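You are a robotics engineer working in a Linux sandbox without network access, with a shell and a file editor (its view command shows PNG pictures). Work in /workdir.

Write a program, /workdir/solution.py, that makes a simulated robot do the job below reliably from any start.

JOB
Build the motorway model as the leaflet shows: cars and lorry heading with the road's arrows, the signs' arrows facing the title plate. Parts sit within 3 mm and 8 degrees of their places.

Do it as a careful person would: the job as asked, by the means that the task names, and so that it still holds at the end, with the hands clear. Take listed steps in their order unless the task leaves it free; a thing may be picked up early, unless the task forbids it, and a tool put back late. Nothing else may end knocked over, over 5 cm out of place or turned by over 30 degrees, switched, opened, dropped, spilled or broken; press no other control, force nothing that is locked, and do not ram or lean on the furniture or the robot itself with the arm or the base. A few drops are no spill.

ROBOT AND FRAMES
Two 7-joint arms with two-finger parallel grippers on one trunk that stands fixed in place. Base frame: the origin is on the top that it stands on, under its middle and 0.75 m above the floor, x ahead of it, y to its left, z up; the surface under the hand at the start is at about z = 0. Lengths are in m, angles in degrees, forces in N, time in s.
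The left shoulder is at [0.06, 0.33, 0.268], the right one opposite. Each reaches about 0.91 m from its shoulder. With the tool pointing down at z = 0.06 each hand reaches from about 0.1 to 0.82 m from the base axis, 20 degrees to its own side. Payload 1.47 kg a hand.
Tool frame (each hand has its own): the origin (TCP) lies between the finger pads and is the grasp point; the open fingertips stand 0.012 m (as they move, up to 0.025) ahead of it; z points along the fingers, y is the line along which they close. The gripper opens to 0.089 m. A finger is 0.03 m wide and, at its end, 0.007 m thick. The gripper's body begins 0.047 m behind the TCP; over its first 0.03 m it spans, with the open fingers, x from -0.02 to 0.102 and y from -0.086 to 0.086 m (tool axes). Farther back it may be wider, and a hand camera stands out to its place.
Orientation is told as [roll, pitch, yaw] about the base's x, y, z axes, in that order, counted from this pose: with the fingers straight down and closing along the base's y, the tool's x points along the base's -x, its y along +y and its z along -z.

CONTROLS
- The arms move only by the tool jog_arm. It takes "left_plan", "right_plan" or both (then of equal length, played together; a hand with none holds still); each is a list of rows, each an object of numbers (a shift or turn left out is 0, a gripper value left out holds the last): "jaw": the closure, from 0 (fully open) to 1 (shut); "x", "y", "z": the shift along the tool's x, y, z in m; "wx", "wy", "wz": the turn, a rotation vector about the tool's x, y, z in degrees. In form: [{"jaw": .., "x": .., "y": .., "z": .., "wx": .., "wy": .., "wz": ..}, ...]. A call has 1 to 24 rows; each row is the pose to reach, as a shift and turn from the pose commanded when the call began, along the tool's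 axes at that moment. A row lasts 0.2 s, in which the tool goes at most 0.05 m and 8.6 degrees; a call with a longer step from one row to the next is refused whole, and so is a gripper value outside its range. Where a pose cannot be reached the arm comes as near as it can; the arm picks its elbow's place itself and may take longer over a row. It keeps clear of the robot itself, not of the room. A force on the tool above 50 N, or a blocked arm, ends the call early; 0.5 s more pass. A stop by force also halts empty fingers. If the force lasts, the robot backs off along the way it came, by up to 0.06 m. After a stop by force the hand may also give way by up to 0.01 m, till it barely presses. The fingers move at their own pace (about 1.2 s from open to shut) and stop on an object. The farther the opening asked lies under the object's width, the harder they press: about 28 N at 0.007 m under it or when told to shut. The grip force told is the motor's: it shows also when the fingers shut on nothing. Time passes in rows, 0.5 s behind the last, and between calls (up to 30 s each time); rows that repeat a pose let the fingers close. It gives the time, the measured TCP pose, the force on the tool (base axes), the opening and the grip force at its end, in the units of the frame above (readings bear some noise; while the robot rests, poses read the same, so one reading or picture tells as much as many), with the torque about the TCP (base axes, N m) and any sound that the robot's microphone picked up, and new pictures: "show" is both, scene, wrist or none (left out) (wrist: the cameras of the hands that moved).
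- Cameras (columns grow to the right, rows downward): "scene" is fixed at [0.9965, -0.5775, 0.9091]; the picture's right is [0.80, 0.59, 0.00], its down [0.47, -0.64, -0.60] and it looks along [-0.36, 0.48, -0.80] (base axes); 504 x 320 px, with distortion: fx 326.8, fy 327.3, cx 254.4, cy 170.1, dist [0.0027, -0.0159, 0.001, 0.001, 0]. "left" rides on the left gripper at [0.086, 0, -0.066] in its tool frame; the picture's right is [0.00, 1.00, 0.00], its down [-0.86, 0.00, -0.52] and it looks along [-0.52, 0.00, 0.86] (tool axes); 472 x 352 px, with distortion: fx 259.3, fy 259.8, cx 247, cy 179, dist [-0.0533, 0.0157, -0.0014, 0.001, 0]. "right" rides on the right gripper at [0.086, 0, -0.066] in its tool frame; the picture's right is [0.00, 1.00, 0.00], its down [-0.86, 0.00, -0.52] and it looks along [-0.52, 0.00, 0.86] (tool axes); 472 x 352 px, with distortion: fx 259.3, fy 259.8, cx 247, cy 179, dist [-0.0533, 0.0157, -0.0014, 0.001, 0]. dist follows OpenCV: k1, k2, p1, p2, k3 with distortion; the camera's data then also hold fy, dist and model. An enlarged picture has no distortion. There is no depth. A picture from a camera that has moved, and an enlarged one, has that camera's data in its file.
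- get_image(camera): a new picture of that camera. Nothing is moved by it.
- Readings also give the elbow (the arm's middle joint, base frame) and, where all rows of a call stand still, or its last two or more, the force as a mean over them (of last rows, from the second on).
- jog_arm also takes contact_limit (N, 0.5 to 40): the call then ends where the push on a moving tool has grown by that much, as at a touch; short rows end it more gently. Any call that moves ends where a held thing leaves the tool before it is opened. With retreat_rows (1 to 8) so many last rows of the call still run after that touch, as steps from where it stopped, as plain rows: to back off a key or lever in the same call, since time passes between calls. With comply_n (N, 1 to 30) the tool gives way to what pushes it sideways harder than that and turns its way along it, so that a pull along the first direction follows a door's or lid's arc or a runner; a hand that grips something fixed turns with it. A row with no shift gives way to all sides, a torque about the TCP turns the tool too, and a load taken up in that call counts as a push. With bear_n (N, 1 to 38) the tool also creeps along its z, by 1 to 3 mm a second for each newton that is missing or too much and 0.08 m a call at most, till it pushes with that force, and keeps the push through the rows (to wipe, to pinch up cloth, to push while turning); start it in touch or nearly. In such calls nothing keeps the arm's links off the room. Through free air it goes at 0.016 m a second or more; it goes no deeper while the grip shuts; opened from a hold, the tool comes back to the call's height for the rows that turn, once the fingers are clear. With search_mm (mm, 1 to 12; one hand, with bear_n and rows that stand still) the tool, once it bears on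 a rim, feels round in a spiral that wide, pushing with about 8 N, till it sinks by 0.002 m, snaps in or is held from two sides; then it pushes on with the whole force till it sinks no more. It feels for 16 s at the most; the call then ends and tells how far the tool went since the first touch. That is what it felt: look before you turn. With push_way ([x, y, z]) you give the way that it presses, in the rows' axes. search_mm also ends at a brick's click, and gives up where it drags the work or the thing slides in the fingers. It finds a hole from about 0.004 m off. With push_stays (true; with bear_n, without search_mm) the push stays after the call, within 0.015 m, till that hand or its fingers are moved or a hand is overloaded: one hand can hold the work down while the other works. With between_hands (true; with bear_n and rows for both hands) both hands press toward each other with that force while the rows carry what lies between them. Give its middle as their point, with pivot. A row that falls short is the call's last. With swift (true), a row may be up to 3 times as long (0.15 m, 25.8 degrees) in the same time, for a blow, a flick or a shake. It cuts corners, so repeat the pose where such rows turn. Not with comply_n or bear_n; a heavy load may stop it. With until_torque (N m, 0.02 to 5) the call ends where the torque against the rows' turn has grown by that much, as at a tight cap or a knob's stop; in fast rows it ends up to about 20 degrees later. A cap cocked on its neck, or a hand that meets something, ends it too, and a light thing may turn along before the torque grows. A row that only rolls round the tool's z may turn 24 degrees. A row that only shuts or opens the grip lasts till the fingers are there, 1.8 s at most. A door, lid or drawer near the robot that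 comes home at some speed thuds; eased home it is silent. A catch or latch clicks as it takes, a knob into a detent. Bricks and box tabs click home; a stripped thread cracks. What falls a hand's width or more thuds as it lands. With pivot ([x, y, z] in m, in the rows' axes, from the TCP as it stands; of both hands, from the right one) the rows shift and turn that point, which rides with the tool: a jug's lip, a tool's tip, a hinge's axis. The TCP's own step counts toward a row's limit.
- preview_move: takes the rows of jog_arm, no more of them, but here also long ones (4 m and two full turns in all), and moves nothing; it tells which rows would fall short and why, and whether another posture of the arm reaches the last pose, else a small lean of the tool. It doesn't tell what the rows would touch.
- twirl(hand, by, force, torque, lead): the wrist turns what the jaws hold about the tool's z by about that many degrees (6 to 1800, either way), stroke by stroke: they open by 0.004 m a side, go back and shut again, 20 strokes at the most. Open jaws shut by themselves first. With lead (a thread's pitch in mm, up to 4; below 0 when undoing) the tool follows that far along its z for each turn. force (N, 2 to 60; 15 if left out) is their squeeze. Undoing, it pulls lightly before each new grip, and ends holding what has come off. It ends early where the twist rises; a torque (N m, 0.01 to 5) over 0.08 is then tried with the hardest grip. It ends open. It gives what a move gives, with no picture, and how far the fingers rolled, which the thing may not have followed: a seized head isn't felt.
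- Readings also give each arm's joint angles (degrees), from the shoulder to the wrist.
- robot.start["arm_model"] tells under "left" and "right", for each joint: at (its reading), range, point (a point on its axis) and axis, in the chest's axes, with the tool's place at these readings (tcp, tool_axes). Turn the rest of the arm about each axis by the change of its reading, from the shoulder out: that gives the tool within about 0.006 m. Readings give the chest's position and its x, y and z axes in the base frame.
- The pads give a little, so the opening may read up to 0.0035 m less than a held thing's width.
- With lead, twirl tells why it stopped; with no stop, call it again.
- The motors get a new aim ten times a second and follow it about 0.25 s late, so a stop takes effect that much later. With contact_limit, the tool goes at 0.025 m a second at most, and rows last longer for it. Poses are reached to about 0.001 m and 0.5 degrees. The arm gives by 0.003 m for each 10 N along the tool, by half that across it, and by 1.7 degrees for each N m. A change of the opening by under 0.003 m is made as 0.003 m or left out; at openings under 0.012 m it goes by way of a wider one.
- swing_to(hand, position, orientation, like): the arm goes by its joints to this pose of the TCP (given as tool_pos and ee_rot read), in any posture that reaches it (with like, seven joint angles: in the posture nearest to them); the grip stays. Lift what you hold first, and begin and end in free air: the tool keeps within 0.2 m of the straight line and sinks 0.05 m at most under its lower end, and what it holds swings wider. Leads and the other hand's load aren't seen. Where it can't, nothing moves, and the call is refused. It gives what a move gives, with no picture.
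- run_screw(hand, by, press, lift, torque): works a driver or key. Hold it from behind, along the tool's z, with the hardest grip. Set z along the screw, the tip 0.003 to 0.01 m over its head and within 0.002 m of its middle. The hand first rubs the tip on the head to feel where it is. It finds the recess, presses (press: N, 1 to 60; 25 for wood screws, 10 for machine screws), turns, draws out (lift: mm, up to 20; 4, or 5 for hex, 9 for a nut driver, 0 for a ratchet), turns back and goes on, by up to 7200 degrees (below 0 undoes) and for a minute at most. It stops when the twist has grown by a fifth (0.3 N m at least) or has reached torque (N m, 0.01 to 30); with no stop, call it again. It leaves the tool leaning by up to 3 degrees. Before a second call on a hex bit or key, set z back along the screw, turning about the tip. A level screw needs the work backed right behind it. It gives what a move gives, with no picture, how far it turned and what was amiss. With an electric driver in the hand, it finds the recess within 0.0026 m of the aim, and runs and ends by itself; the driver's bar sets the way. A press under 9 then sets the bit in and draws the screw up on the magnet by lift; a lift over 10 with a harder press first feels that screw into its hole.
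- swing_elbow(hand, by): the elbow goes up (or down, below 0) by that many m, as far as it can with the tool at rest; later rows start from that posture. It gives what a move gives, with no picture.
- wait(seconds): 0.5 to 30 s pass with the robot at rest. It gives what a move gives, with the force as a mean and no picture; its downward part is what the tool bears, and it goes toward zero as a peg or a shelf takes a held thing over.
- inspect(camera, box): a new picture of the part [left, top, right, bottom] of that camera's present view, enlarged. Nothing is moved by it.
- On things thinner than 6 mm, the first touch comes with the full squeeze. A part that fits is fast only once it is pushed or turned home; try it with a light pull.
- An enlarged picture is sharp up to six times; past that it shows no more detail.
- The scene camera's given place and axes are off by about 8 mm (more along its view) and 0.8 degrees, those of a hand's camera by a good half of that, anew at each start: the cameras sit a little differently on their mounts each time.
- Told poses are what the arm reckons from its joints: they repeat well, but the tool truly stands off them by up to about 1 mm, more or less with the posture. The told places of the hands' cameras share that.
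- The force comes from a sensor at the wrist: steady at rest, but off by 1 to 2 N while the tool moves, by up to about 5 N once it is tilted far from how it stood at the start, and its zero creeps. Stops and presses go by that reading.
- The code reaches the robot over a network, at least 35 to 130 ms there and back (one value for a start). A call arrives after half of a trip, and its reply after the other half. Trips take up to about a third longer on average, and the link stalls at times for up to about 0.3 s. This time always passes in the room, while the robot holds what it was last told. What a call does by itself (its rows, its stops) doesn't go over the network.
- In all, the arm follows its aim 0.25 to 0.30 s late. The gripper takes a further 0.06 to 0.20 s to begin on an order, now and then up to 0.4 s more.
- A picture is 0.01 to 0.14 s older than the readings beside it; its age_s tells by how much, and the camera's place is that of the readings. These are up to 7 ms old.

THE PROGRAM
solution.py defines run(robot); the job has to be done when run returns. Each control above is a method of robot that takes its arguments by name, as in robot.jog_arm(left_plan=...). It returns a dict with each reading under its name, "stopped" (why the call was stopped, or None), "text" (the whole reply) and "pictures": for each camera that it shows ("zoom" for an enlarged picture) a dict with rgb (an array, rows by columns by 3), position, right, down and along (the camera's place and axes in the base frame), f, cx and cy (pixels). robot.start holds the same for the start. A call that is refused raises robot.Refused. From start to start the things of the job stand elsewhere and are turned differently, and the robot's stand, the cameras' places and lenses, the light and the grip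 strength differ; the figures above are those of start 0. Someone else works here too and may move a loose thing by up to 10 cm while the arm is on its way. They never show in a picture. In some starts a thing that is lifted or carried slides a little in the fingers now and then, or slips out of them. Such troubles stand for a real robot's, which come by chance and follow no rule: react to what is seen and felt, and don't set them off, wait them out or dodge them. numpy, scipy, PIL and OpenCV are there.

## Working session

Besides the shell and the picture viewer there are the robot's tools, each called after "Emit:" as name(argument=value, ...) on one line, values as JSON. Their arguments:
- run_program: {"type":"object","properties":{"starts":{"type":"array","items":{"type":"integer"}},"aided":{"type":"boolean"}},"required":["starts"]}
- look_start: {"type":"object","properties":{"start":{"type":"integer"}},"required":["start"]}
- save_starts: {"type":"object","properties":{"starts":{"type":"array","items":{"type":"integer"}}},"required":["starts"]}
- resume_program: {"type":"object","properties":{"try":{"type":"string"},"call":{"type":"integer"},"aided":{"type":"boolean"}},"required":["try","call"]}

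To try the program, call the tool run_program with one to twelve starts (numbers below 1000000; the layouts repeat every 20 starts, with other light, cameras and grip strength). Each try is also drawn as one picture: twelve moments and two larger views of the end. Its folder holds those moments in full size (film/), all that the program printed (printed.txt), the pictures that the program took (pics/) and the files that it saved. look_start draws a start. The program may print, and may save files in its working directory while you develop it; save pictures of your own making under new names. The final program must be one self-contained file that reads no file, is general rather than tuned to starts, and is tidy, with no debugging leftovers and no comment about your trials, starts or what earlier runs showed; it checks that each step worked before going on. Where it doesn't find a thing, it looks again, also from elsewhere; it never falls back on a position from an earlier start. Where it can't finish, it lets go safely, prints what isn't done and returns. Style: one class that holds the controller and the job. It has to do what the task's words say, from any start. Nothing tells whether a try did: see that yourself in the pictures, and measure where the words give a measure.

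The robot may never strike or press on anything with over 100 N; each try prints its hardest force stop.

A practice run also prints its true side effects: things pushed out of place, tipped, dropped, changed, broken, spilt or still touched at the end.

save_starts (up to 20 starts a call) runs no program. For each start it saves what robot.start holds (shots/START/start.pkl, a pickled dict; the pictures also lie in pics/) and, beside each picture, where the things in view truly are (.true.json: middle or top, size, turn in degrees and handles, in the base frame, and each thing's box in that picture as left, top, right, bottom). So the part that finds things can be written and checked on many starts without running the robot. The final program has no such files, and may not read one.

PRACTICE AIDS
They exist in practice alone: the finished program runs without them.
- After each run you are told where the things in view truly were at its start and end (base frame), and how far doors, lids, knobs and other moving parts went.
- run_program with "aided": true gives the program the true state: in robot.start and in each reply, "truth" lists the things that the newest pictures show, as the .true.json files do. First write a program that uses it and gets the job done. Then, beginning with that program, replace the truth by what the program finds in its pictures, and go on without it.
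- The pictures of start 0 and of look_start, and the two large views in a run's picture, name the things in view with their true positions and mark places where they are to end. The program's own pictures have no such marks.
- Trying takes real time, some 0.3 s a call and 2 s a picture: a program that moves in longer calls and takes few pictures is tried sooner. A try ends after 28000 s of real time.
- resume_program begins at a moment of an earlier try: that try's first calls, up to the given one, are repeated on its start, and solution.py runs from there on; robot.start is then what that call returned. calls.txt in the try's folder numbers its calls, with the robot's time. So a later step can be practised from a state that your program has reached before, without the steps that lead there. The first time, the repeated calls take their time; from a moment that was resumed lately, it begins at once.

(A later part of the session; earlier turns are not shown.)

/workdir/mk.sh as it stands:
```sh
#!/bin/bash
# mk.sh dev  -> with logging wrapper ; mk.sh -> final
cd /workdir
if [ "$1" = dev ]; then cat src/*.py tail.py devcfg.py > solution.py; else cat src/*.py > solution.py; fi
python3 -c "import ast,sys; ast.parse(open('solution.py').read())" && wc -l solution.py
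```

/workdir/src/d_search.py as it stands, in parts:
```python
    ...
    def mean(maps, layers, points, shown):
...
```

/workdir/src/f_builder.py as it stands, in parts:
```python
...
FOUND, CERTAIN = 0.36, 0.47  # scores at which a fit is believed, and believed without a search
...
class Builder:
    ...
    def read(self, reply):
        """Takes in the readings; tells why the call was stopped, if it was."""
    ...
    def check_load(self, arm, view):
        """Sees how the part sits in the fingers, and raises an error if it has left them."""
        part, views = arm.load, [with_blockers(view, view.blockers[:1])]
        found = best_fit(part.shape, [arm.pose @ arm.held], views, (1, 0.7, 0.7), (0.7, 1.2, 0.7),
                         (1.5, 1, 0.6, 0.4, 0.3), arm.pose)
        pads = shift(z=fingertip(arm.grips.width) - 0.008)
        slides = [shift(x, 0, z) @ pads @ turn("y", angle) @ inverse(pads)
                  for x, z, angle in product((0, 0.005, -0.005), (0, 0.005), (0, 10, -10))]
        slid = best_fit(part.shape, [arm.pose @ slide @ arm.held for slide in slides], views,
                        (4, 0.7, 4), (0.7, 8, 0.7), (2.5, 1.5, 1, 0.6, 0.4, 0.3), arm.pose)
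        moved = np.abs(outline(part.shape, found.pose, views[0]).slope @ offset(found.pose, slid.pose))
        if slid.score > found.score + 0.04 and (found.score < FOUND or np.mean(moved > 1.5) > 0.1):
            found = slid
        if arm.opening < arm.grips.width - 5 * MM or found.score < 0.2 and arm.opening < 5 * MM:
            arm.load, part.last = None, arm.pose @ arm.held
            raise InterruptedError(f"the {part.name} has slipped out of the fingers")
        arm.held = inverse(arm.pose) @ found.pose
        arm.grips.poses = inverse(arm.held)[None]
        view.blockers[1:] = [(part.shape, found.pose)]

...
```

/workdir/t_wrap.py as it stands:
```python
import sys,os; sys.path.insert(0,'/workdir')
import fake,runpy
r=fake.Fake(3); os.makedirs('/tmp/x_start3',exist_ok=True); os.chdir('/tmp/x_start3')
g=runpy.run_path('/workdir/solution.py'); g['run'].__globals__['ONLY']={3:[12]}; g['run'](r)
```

```bash
cd /workdir; python3 - <<'E'
t=open('src/f_builder.py').read()
t=t.replace("if slid.score > found.score + 0.04 and (found.score < FOUND or np.mean(moved > 1.5) > 0.1):","if slid.score > found.score + 0.13 and (found.score < FOUND or np.mean(moved > 1.5) > 0.1):")
open('src/f_builder.py','w').write(t)
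E
./mk.sh dev; timeout 500 python3 t_wrap.py 2>&1 | tail -15; ls /tmp/x_start3/dev | tail -8
```

```text
2095 solution.py
t71 p22 plan post right cost 2.5 w12 tilt 14>15  0.6s
 recheck p22 0.81 (0.2 0.1 0.3 | 0.0 0.2 -0.8)
 load w11.0 firm 0.72 slid 0.71 (0.1 0.0 0.3 | -0.1 0.7 -0.0)
 base sup 0.96 (-0.2 0.2 -0.0 | -0.0 -0.0 0.0)
  #83 jog_arm {'contact_limit': 5} z 91.7 F [0, 0, 0] stop: touch
 lowered 5.2 [-0.  0.]
   pressed, off by 0.6
  #84 jog_arm {'bear_n': 9.0} z 87.0 F [0, 0, 0] stop: None
 let go [-0.   0.6  0.5]
 base sup 0.96 (0.0 -0.1 0.2 | -0.0 0.0 -0.1)
 sits post True home 0.77 (0.1 -0.2 0.0 | 0.0 0.0 0.3) other 0.79 (0.7 -0.2 0.9 | 0.0 0.5 0.4)
 base sup 0.92 (0.2 -0.0 0.0 | 0.0 -0.0 0.1)
 base sup 0.89 (-0.0 -0.2 0.5 | -0.0 -0.0 -0.0)
The model is built.
END t 103 real 78 pictures 27 setbacks 0
024.pkl
025.pkl
026.pkl
027.pkl
028.pkl
g022.pkl
s023.pkl
start.pkl
```

Emit:
run_program(starts=[20,23], aided=false)

```text
start 20: the program ran to its end; ended at 974 s after 742 calls; force stops 0; side effects: pressed on window frame with the arm or base; picture: runs/009_start20/film.png
truly, at the start (base frame, m): model base middle [0.502, 0.0, 0.018], turned 90.0 degrees; model hedge middle [0.304, 0.236, 0.008], turned 168.0 degrees; model hedge middle [0.384, 0.233, 0.014], turned -176.0 degrees; model hedge middle [0.439, 0.329, 0.014], turned -170.0 degrees; white model car middle [0.61, 0.18, 0.014], turned -168.0 degrees; yellow model car middle [0.588, 0.327, 0.014], turned 30.0 degrees; red model car middle [0.705, 0.067, 0.009], turned 14.0 degrees; model lorry middle [0.459, 0.512, 0.018], turned 44.0 degrees; model container middle [0.709, 0.288, 0.012], turned -44.0 degrees; model tree middle [0.514, 0.334, 0.034], turned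 -160.0 degrees; model tree middle [0.624, 0.242, 0.034], turned 134.0 degrees; model tree middle [0.626, 0.567, 0.015], turned -168.0 degrees; gantry post middle [0.547, -0.51, 0.038], turned -109.0 degrees; model street lamp middle [0.597, -0.315, 0.051], turned 151.0 degrees; gantry post middle [0.54, -0.291, 0.044], turned -70.0 degrees; model street lamp middle [0.597, -0.39, 0.051], turned 169.0 degrees
truly, at the end (base frame, m): model base middle [0.505, 0.003, 0.018], turned 90.0 degrees; model hedge middle [0.602, 0.003, 0.03], turned 90.0 degrees; model hedge middle [0.409, 0.004, 0.03], turned 90.0 degrees; model hedge middle [0.506, 0.003, 0.03], turned 90.0 degrees; white model car middle [0.47, -0.065, 0.03], turned -91.0 degrees; yellow model car middle [0.556, -0.065, 0.03], turned -90.0 degrees; red model car middle [0.551, 0.038, 0.03], turned 89.0 degrees; model lorry middle [0.476, 0.071, 0.04], turned 90.0 degrees; model container middle [0.709, 0.288, 0.012], turned -44.0 degrees; model tree middle [0.514, 0.334, 0.034], turned -160.0 degrees; model tree middle [0.624, 0.242, 0.034], turned 134.0 degrees; model tree middle [0.626, 0.567, 0.015], turned -168.0 degrees; gantry post middle [0.547, -0.51, 0.038], turned -109.0 degrees; model street lamp middle [0.597, -0.315, 0.051], turned 151.0 degrees; gantry post middle [0.54, -0.291, 0.044], turned -70.0 degrees; model street lamp middle [0.597, -0.39, 0.051], turned 169.0 degrees
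| -0.2 0.2 -0.2)
 base sup 0.88 (-0.2 -0.1 0.3 | -0.0 0.1 0.0)
  #363 jog_arm {'contact_limit': 5} z 61.2 F [0.5, -0.2, 0.7] stop: stopped in row 5 (left hand): the force on the tool changed by as much as was asked; the commanded pose now lies on the row's line, as far along as the tool got
 lowered 9.2 [ 0.4 -0.4]
  #364 jog_arm {'bear_n': 9.0} z 61.1 F [-1.3, 0.8, 7.7] stop: None
 load w24.0 firm 0.50 slid 0.50 (0.1 0.0 -0.0 | 0.1 -0.1 -0.0)
 base sup 0.87 (0.1 0.3 0.4 | -0.0 0.1 0.0)
 load w24.0 firm 0.51 slid 0.51 (-0.1 0.1 -0.1 | 0.0 -0.1 -0.1)
 base sup 0.88 (0.1 -0.4 0.5 | -0.0 0.1 -0.0)
  #374 jog_arm {'contact_limit': 5} z 60.4 F [-0.7, 0.7, 0.9] stop: stopped in row 5 (left hand): the force on the tool changed by as much as was asked; the commanded pose now lies on the row's line, as far along as the tool got
 lowered 8.0 [-0.4  0.4]
  #375 jog_arm {'bear_n': 9.0, 'search_mm': 3} z 53.2 F [-0.4, 0.1, 1.1] stop: stopped in row 8 (left hand): it sank and bears again, or is held from two sides; the commanded pose is now the measured one
 let go [-1.   0.8  0.8]
 base sup 0.92 (-0.3 -0.3 0.4 | -0.0 0.1 -0.0)
 sits lorry True home 0.58 (-0.1 0.2 0.3 | -0.1 -0.0 0.2) other 0.58 (-0.1 -0.6 1.0 | -0.6 -0.2 0.3)
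-- call 379 real 1418
  ways 0.35/up0/m0.00 0.26/up-1/m-1.00 0.27/up1/m0.00 0.36/up0/m0.00 [53, 50, 49, 66]
 find 1 views 0s: container -
 recheck p79 0.31 -
Setback: the container is not to be seen where it was
-- call 383 real 1430
 find 2 views 1s: container -
 find 5 views 1s: container -
 find 14 views 2s: container -
 find 16 views 2s: container -
 find 12 views 2s: container -
 find 14 views 2s: container -
  #594 swing_to {} z 266.1 F [0.4, -0.1, -0.4] stop: stopped (right hand): the arm was blocked (forearm on something outside); the commanded pose is now the measured one
Setback: the right arm did not get there: stopped (right hand): the arm was blocked (forearm on something outside); the commanded pose is now the measured one
 find 16 views 2s: container 708,287,-14/88
  ways 0.43/up0/m0.00 0.27/up-1/m-1.00 0.28/up1/m0.00 0.40/up0/m0.00 [155, 151, 153]
 find 1 views 0s: container -
 recheck p159 0.18 -
Setback: the container is not to be seen where it was
-- call 631 real 2531
 find 2 views 1s: container -
 find 5 views 1s: container -
 find 14 views 2s: container -
Giving up: dev limit
Not in place: container, tree, tree, tree, post, post, beam, blue sign, green sign, orange sign, lamp, lamp
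END t 974 real 3004 pictures 195 setbacks 6

start 23: the program ran to its end; ended at 994 s after 625 calls; force stops 0; side effects: none; picture: runs/009_start23/film.png
truly, at the start (base frame, m): model base middle [0.502, 0.0, 0.018], turned 90.0 degrees; model hedge middle [0.44, 0.357, 0.014], turned -115.0 degrees; model hedge middle [0.365, 0.252, 0.014], turned -98.0 degrees; model hedge middle [0.444, 0.241, 0.014], turned 49.0 degrees; white model car middle [0.603, 0.453, 0.011], turned 79.0 degrees; yellow model car middle [0.58, 0.36, 0.014], turned -97.0 degrees; red model car middle [0.495, 0.367, 0.014], turned 174.0 degrees; model lorry middle [0.281, 0.369, 0.018], turned 16.0 degrees; model container middle [0.679, 0.377, 0.019], turned 71.0 degrees; model tree middle [0.518, 0.245, 0.034], turned -88.0 degrees; model tree middle [0.533, 0.433, 0.034], turned 90.0 degrees; model tree middle [0.667, 0.157, 0.034], turned -178.0 degrees; gantry post middle [0.585, -0.492, 0.038], turned -117.0 degrees; model street lamp middle [0.597, -0.315, 0.051], turned 151.0 degrees; gantry post middle [0.506, -0.492, 0.009], turned -6.0 degrees; model street lamp middle [0.597, -0.39, 0.051], turned 169.0 degrees
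truly, at the end (base frame, m): model base middle [0.531, -0.004, 0.018], turned 93.0 degrees; model hedge middle [0.53, -0.004, 0.03], turned -87.0 degrees; model hedge middle [0.626, 0.002, 0.03], turned -86.0 degrees; model hedge middle [0.435, -0.01, 0.03], turned 93.0 degrees; white model car middle [0.469, -0.076, 0.03], turned -86.0 degrees; yellow model car middle [0.555, -0.07, 0.03], turned -86.0 degrees; red model car middle [0.543, 0.031, 0.03], turned 93.0 degrees; model lorry middle [0.424, 0.201, 0.024], turned 153.0 degrees; model container middle [0.679, 0.377, 0.019], turned 71.0 degrees; model tree middle [0.518, 0.245, 0.034], turned -88.0 degrees; model tree middle [0.533, 0.433, 0.034], turned 90.0 degrees; model tree middle [0.667, 0.157, 0.034], turned -178.0 degrees; gantry post middle [0.585, -0.492, 0.038], turned -117.0 degrees; model street lamp middle [0.598, -0.315, 0.051], turned 151.0 degrees; gantry post middle [0.506, -0.492, 0.009], turned -6.0 degrees; model street lamp middle [0.598, -0.39, 0.051], turned 169.0 degrees
e tool changed by as much as was asked; the commanded pose now lies on the row's line, as far along as the tool got
 lowered 8.9 [0.3 0.1]
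  #581 jog_arm {'bear_n': 9.0, 'search_mm': 5} z 58.3 F [-2.1, -1.8, 9.2] stop: None
Setback: the lorry does not go onto its peg
-- call 582 real 2961
t921 p117 plan lorry left cost 12.1 w24 tilt -1>0  0.0s
 load w23.9 firm 0.66 slid 0.66 (-0.1 0.0 0.0 | -0.1 -0.0 -0.1)
 base sup 0.49 (-0.1 -0.6 0.2 | -0.0 0.1 0.0)
 load w23.9 firm 0.65 slid 0.65 (0.2 0.0 0.0 | -0.0 -0.0 0.2)
 base sup 0.47 (0.2 -0.2 0.3 | -0.0 0.0 -0.0)
  #591 jog_arm {'contact_limit': 5} z 58.9 F [-0.7, 0.8, 0.5] stop: stopped in row 5 (left hand): the force on the tool changed by as much as was asked; the commanded pose now lies on the row's line, as far along as the tool got
 lowered 8.9 [ 0.8 -0.3]
  #592 jog_arm {'bear_n': 9.0} z 58.5 F [-1.2, 1.1, 9.2] stop: None
 load w23.9 firm 0.67 slid 0.67 (-0.0 0.0 0.0 | 0.0 -0.0 -0.0)
 base sup 0.49 (-0.3 -0.2 0.4 | 0.0 0.0 -0.0)
 load w23.9 firm 0.64 slid 0.65 (-0.1 -0.1 -0.1 | -0.0 0.1 -0.1)
 base sup 0.47 (0.2 0.6 0.3 | 0.0 0.0 0.0)
  #602 jog_arm {'contact_limit': 5} z 58.8 F [-0.7, 0.6, 0.3] stop: stopped in row 5 (left hand): the force on the tool changed by as much as was asked; the commanded pose now lies on the row's line, as far along as the tool got
 lowered 8.9 [ 0.8 -1.1]
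  #603 jog_arm {'bear_n': 9.0, 'search_mm': 3} z 58.4 F [0.2, 0.7, 5.8] stop: None
 load w23.9 firm 0.65 slid 0.65 (0.1 -0.0 0.0 | -0.0 0.0 0.2)
 base sup 0.48 (-0.0 0.3 0.2 | -0.0 0.1 -0.0)
 load w23.9 firm 0.65 slid 0.65 (0.1 -0.0 -0.0 | -0.0 -0.1 0.0)
 base sup 0.46 (-0.0 0.1 0.4 | -0.0 0.0 0.0)
  #613 jog_arm {'contact_limit': 5} z 58.8 F [-0.8, 0.0, 0.3] stop: stopped in row 5 (left hand): the force on the tool changed by as much as was asked; the commanded pose now lies on the row's line, as far along as the tool got
 lowered 8.7 [ 1.  -0.2]
  #614 jog_arm {'bear_n': 9.0, 'search_mm': 5} z 58.8 F [-3.0, 0.2, 6.9] stop: None
Setback: the lorry does not go onto its peg
Giving up: dev limit
  #619 jog_arm {'contact_limit': 5} z 35.2 F [-0.9, 0.1, 0.9] stop: stopped in row 10 (left hand): the force on the tool changed by as much as was asked; the commanded pose now lies on the row's line, as far along as the tool got
 lowered 1.0 [ 0.9 -0.2]
 let go [ 0.9 -0.2  1. ]
Not in place: lorry, container, tree, tree, tree, post, post, beam, blue sign, green sign, orange sign, lamp, lamp
END t 994 real 3181 pictures 124 setbacks 11
```

```bash
cd /workdir; cut -c1-170 runs/009_start20/printed.txt | head -150
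```

```text
 leaf 0.42 (340.6 -77.8 2.0 | 60.0 0.0 90.1) mat (499.2 -21.6 6.0 | 0.0 0.0 0.9)
 cal right sup 0.81 (499.0 -2.4 22.0 | 0.0 0.0 90.3) (0.1 -5.9 5.1 | -0.6 -0.2 -0.2)
 cal right sup 0.84 (501.9 0.7 22.0 | 0.0 0.0 90.2) (-0.8 -3.2 8.2 | -0.6 -0.2 -0.2)
 cal right sup 0.86 (501.8 0.9 22.1 | -0.0 0.0 90.0) (-0.2 -2.8 8.2 | -0.6 -0.3 -0.1)
 cal right sup 0.84 (501.8 0.7 22.1 | -0.0 0.0 90.0) (-0.3 -2.7 8.1 | -0.6 -0.3 -0.1)
 cal left sup 0.84 (501.8 0.7 22.1 | -0.0 0.0 90.1) (3.5 2.9 -6.2 | -0.5 -0.4 0.3)
 cal left sup 0.86 (501.8 0.6 22.1 | -0.0 0.0 90.1) (3.6 3.1 -6.6 | -0.5 -0.4 0.3)
 cal left sup 0.84 (502.1 0.4 22.1 | 0.0 0.0 90.0) (2.8 2.9 -6.9 | -0.4 -0.4 0.4)
 cal left sup 0.85 (502.1 0.2 22.1 | 0.0 0.0 90.0) (2.7 3.0 -7.0 | -0.4 -0.4 0.4)
 mat 0.44 (522.3 -0.5 6.0 | 0.0 0.0 -0.0) leaf (338.1 -75.4 2.0 | 60.0 0.0 89.7)
-- call 30 real 138
 mat 0.50 (522.3 -0.6 6.0 | 0.0 0.0 -0.0) leaf (338.1 -75.4 2.0 | 60.0 0.0 89.7)
 find 21 views 56s: hedge 438,328,9/0, hedge 383,232,3/0, hedge 304,236,168/0, white car 610,179,-167/0, yellow car 587,326,29/0, red car 705,67,153/89, lorry 459,510,44/
 find 13 views 2s: container 709,287,32/90
  ways 0.71/up1/m0.00 0.71/up0/m0.00 0.71/up0/m0.00 0.71/up-1/m-1.00 [12, 30, 32, 16]
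 recheck p35 0.75 (0.4 -0.1 0.0 | 0.0 -0.0 0.0)
  ways 0.73/up1/m0.00 0.73/up0/m0.00 0.73/up0/m-1.00 0.73/up-1/m-1.00 [35, 12, 30, 32]
Setback: no pose to go to
 ident hedge 1 looks (439.0 328.1 5.9 | -0.0 -0.1 9.7)
  ways 0.60/up1/m0.00 0.59/up0/m0.00 0.59/up0/m-1.00 0.59/up-1/m-1.00 [35, 12, 29, 30]
Setback: no pose to go to
 ident hedge 0 looks (384.0 232.3 6.0 | -0.0 -0.0 3.6)
  ways 0.61/up1/m0.00 0.61/up0/m-1.00 0.61/up0/m0.00 0.61/up-1/m-1.00 [35, 12, 29, 33]
Setback: no pose to go to
 ident hedge 0 looks (304.5 235.6 0.1 | 0.0 0.0 168.2)
t182 p36 plan hedge left cost 1.0 w16 tilt 0>0  0.3s
 recheck p36 0.72 (0.6 0.1 -0.0 | -0.0 0.0 -0.0)
 load w16.0 firm 0.48 slid 0.51 (-0.2 -0.3 0.2 | 0.2 0.0 0.1)
 base sup 0.85 (-0.9 -0.8 0.5 | -0.1 0.1 -0.0)
  #126 jog_arm {'contact_limit': 5} z 59.2 F [0.3, 0.0, 0.3] stop: stopped in row 6 (left hand): the force on the tool changed by as much as was asked; the commanded pose
 lowered 7.6 [0.7 0.4]
  #127 jog_arm {'bear_n': 9.0} z 59.2 F [-2.1, 2.3, 9.7] stop: None
 load w16.0 firm 0.57 slid 0.60 (-0.1 0.1 0.1 | 0.0 0.0 0.0)
 base sup 0.85 (-0.1 0.1 0.5 | -0.0 0.1 0.0)
 load w16.0 firm 0.55 slid 0.57 (-0.0 0.0 0.1 | 0.2 0.0 0.0)
 base sup 0.85 (0.1 -0.2 0.4 | -0.1 0.1 0.0)
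  #137 jog_arm {'contact_limit': 5} z 59.2 F [0.4, 0.1, 0.6] stop: stopped in row 6 (left hand): the force on the tool changed by as much as was asked; the commanded pose
 lowered 7.9 [-0.  -0.5]
  #138 jog_arm {'bear_n': 9.0, 'search_mm': 3} z 51.3 F [0.2, 0.8, 0.7] stop: stopped in row 8 (left hand): it sank and bears again, or is held from two sides; the comman
 let go [-2.2  4.   0. ]
 base sup 0.87 (2.0 0.7 0.3 | -0.0 0.1 -0.5)
 sits hedge True home 0.66 (-0.3 -0.2 0.0 | 0.1 -0.0 0.1) other 0.67 (-8.4 -0.3 8.3 | 0.7 91.1 0.8)
-- call 142 real 668
t225 p41 plan hedge left cost 1.1 w16 tilt 0>0  0.1s
 recheck p41 0.71 (0.6 0.0 0.1 | -0.0 0.1 -0.1)
 load w16.0 firm 0.73 slid 0.72 (-0.3 -0.5 0.6 | -0.6 -0.1 0.0)
 base sup 0.84 (0.0 0.1 0.5 | -0.1 0.1 0.0)
  #158 jog_arm {'contact_limit': 5} z 59.1 F [0.0, 0.6, 0.6] stop: stopped in row 6 (left hand): the force on the tool changed by as much as was asked; the commanded pose
 lowered 7.8 [ 0.5 -0.1]
  #159 jog_arm {'bear_n': 9.0} z 59.0 F [-0.9, 2.5, 8.4] stop: None
 load w16.0 firm 0.74 slid 0.75 (-0.1 0.1 0.1 | 0.1 -0.0 -0.1)
 base sup 0.83 (-0.0 0.0 0.6 | -0.1 0.1 -0.0)
 load w16.0 firm 0.71 slid 0.73 (-0.0 0.1 0.1 | -0.1 -0.0 -0.0)
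 base sup 0.84 (0.0 -0.1 0.4 | -0.1 0.1 -0.0)
  #169 jog_arm {'contact_limit': 5} z 59.0 F [-0.2, 0.5, 0.8] stop: stopped in row 6 (left hand): the force on the tool changed by as much as was asked; the commanded pos
 lowered 8.0 [ 0.4 -0.6]
  #170 jog_arm {'bear_n': 9.0, 'search_mm': 3} z 50.7 F [-0.8, 0.7, 0.7] stop: stopped in row 8 (left hand): it sank and bears again, or is held from two sides; the comma
 let go [-0.6  4.1 -0.3]
 base sup 0.85 (2.4 -0.2 0.4 | -0.1 0.1 -0.0)
 sits hedge True home 0.69 (-0.2 -0.0 0.0 | -0.0 -0.0 -0.3) other 0.69 (7.6 -0.2 7.7 | -0.8 -88.9 0.3)
-- call 174 real 763
t265 p46 plan hedge left cost 3.3 w16 tilt 0>0  0.2s
 recheck p46 0.70 (-0.5 -0.2 -0.1 | -0.0 0.0 -0.0)
 load w16.0 firm 0.69 slid 0.70 (0.2 0.2 0.4 | 0.6 0.1 0.1)
 base sup 0.86 (0.3 0.2 0.5 | -0.1 0.0 0.1)
  #190 jog_arm {'contact_limit': 5} z 57.5 F [0.1, 0.2, 0.0] stop: stopped in row 6 (left hand): the force on the tool changed by as much as was asked; the commanded pose
 lowered 6.1 [-1.2  0.4]
  #191 jog_arm {'bear_n': 9.0} z 51.3 F [-4.0, 3.1, 9.5] stop: None
 let go [-0.4  0.4 -0.1]
 base sup 0.87 (-0.1 -0.2 0.4 | -0.0 0.1 -0.1)
 sits hedge True home 0.70 (-0.1 -0.1 -0.0 | 0.1 -0.0 -0.7) other 0.69 (-0.1 -0.4 15.9 | 1.1 179.3 1.9)
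-- call 195 real 814
  ways 0.58/up1/m0.00 0.33/up1/m0.00 0.49/up-1/m0.00 0.49/up-1/m0.00 [11, 13, 31, 41]
 recheck p49 0.64 (0.2 -0.3 0.0 | 0.1 0.1 0.8)
  ways 0.59/up1/m0.00 0.32/up1/m0.00 0.40/up-1/m0.00 0.41/up-1/m0.00 [49, 11, 13, 41]
 ident white car 1 looks (610.3 180.0 6.0 | -0.1 0.0 -167.9)
t298 p50 plan white car left cost 1.0 w18 tilt 0>0  0.2s
 recheck p50 0.63 (0.8 0.4 0.1 | 0.1 -0.0 0.3)
 load w18.0 firm 0.58 slid 0.58 (-0.3 -1.1 0.4 | 0.6 -0.1 0.1)
 base sup 0.85 (-0.3 -0.2 0.3 | -0.0 0.0 -0.1)
  #214 jog_arm {'contact_limit': 5} z 56.4 F [-0.3, 0.6, 0.5] stop: stopped in row 6 (left hand): the force on the tool changed by as much as was asked; the commanded pos
 lowered 6.9 [-0.2  0.5]
  #215 jog_arm {'bear_n': 9.0} z 50.8 F [-0.1, 0.5, 0.3] stop: None
 let go [ 0.5 -0.2  1.3]
 base sup 0.88 (-1.0 -1.3 0.3 | -0.0 0.0 0.2)
 sits white car True home 0.60 (0.1 0.2 0.0 | -0.1 -0.0 -0.1) other 0.64 (0.1 1.8 3.0 | -0.7 1.1 -0.4)
-- call 219 real 906
  ways 0.49/up1/m0.00 0.22/up1/m0.00 0.33/up-1/m0.00 0.35/up-1/m0.00 [50, 14, 30, 34]
 ident yellow car 0 looks (587.9 326.5 6.4 | -0.1 0.0 29.6)
t325 p53 plan yellow car left cost 0.9 w18 tilt 0>0  0.3s
 recheck p53 0.66 (1.0 -0.1 -0.4 | 0.1 -0.0 0.4)
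 load w18.0 firm 0.50 slid 0.49 (-0.1 -0.1 0.3 | 0.2 0.1 0.5)
 base sup 0.88 (0.3 -0.0 0.4 | -0.0 0.0 -0.0)
  #235 jog_arm {'contact_limit': 5} z 55.6 F [-0.5, 0.4, 0.1] stop: stopped in row 7 (left hand): the force on the tool changed by as much as was asked; the commanded pos
 lowered 5.8 [-0.5  0.6]
  #236 jog_arm {'bear_n': 9.0} z 49.9 F [-3.9, 3.2, 9.2] stop: None
 let go [ 0.2 -0.4  0.1]
 base sup 0.89 (-1.3 -1.4 0.3 | -0.0 0.0 0.1)
 sits yellow car True home 0.65 (0.1 0.1 0.0 | -0.0 0.0 -0.8) other 0.73 (0.2 1.7 14.6 | 179.1 -1.0 -0.2)
-- call 240 real 969
  ways 0.51/up0/m0.00 0.44/up0/m0.00 0.21/up0/m0.00 0.17/up0/m0.00 [49, 31, 16, 20]
 find 1 views 0s: red car 704,67,-160/89
 recheck p56 0.42 (-0.1 -0.3 -0.3 | -1.7 -0.4 0.5)
  ways 0.42/up0/m0.00 0.41/up0/m0.00 0.20/up0/m0.00 0.14/up0/m0.00 [56]
 find 1 views 0s: red car 704,67,-160/89
 recheck p57 0.42 (0.0 0.0 -0.0 | -0.0 -0.1 -0.0)
  ways 0.42/up0/m0.00 0.38/up0/m0.00 0.20/up0/m0.00 0.15/up0/m0.00 [57]
 find 1 views 0s: red car 704,65,80/90
 recheck p58 0.45 (-0.1 2.4 -0.5 | 2.8 -0.3 -0.2)
  ways 0.45/up0/m0.00 0.40/up0/m0.00 0.15/up0/m0.00 0.13/up0/m0.00 [58]
 find 1 views 0s: red car 703,66,13/90
 recheck p59 0.43 (-0.1 -1.2 -0.4 | -0.2 -0.1 0.2)
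  ways 0.43/up0/m0.00 0.31/up0/m0.00 0.14/up0/m0.00 0.16/up0/m0.00 [59]
 ident red car 4 looks (695.5 64.9 8.6 | 177.0 -89.9 11.5)
solution.py:1142: UserWarning: Gimbal lock detected. Setting third angle to zero since it is not possible to uniquely determine all angles.
  move = self.plan(place)
t373 p60 plan red car left cost 14.4 w44 tilt 0>0 STAGE (590.9 399.4 15.0 | 0.0 -90.0 0.0) 0.9s
 recheck p60 0.71 (-0.3 -0.7 1.8 | -0.9 0.1 -0.0)
 load w44.0 firm 0.60 slid 0.60 (0.0 0.3 -0.4 | -0.0 -0.5 0.1)
 lowered 0.2 [ 0.5 -0.3]
 let go [ 0.5 -0.3  0.2]
 recheck p62 0.67 (1.5 -1.2 -2.2 | 0.4 -0.6 -0.2)
-- call 273 real 1088
t402 p63 plan red car left cost 24.0 w44 tilt 0>0 STAGE (530.8 219.4 15.0 | 0.0 -90.0 0.0) 0.7s
 recheck p63 0.67 (-0.1 -0.1 0.0 | -0.2 0.1 0.0)
 load w44.0 firm 0.65 slid 0.63 (0.3 0.2 0.4 | -0.1 -0.5 0.1)
 lowered 0.4 [ 0.3 -0.5]
 let go [ 0.3 -0.5  0.4]
 recheck p65 0.60 (1.6 -1.5 -1.3 | 0.1 -0.5 -0.1)
-- call 293 real 1138
t425 p66 plan red car left cost 33.7 w44 tilt 15>50 STAGE (465.4 201.2 9.2 | -0.0 -25.0 30.0) 0.8s
 recheck p66 0.66 (0.2 0.4 -1.1 | -0.8 0.8 0.6)
 load w44.0 firm 0.66 slid 0.66 (0.7 -0.3 -0.5 | 0.0 0.2 -0.1)
 lowered -0.4 [-0.1 -0. ]
 let go [-0.1 -0.  -0.4]
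 recheck p68 0.52 (5.0 -0.3 -0.0 | -0.0 -0.1 -0.7)
-- call 313 real 1201
  ways 0.52/up1/m0.00 0.23/up1/m0.00 0.37/up-1/m0.00 0.38/up-1/m0.00 [68]
 ident red car 0 looks (466.8 201.7 6.0 | -0.0 -0.1 29.3)
t452 p69 plan red car left cost 1.2 w18 tilt 0>0  0.0s
 recheck p69 0.60 (-1.1 -0.4 -0.0 | 0.0 0.1 0.8)
 load w18.0 firm 0.55 slid 0.54 (0.2 1.1 0.6 | 0.4 -0.1 0.2)
 base sup 0.84 (0.1 0.0 0.3 | -0.1 0.1 0.0)
  #330 jog_arm {'contact_limit': 5} z 57.1 F [0.3, 0.2, 0.5] stop: stopped in row 6 (left hand): the force on the tool changed by as much as was asked; the commanded pose
 lowered 7.7 [ 0.3 -0.2]
  #331 jog_arm {'bear_n': 9.0} z 57.2 F [-1.9, 1.4, 8.3] stop: None
 load w18.0 firm 0.53 slid 0.53 (0.1 -0.1 0.2 | 0.0 -0.1 0.2)
 base sup 0.84 (-0.0 0.1 0.4 | -0.0 0.1 0.0)
 load w18.0 firm 0.54 slid 0.54 (-0.1 0.1 -0.0 | 0.1 -0.1 0.1)
 base sup 0.85 (-0.1 -0.0 0.4 | -0.0 0.1 0.0)
```

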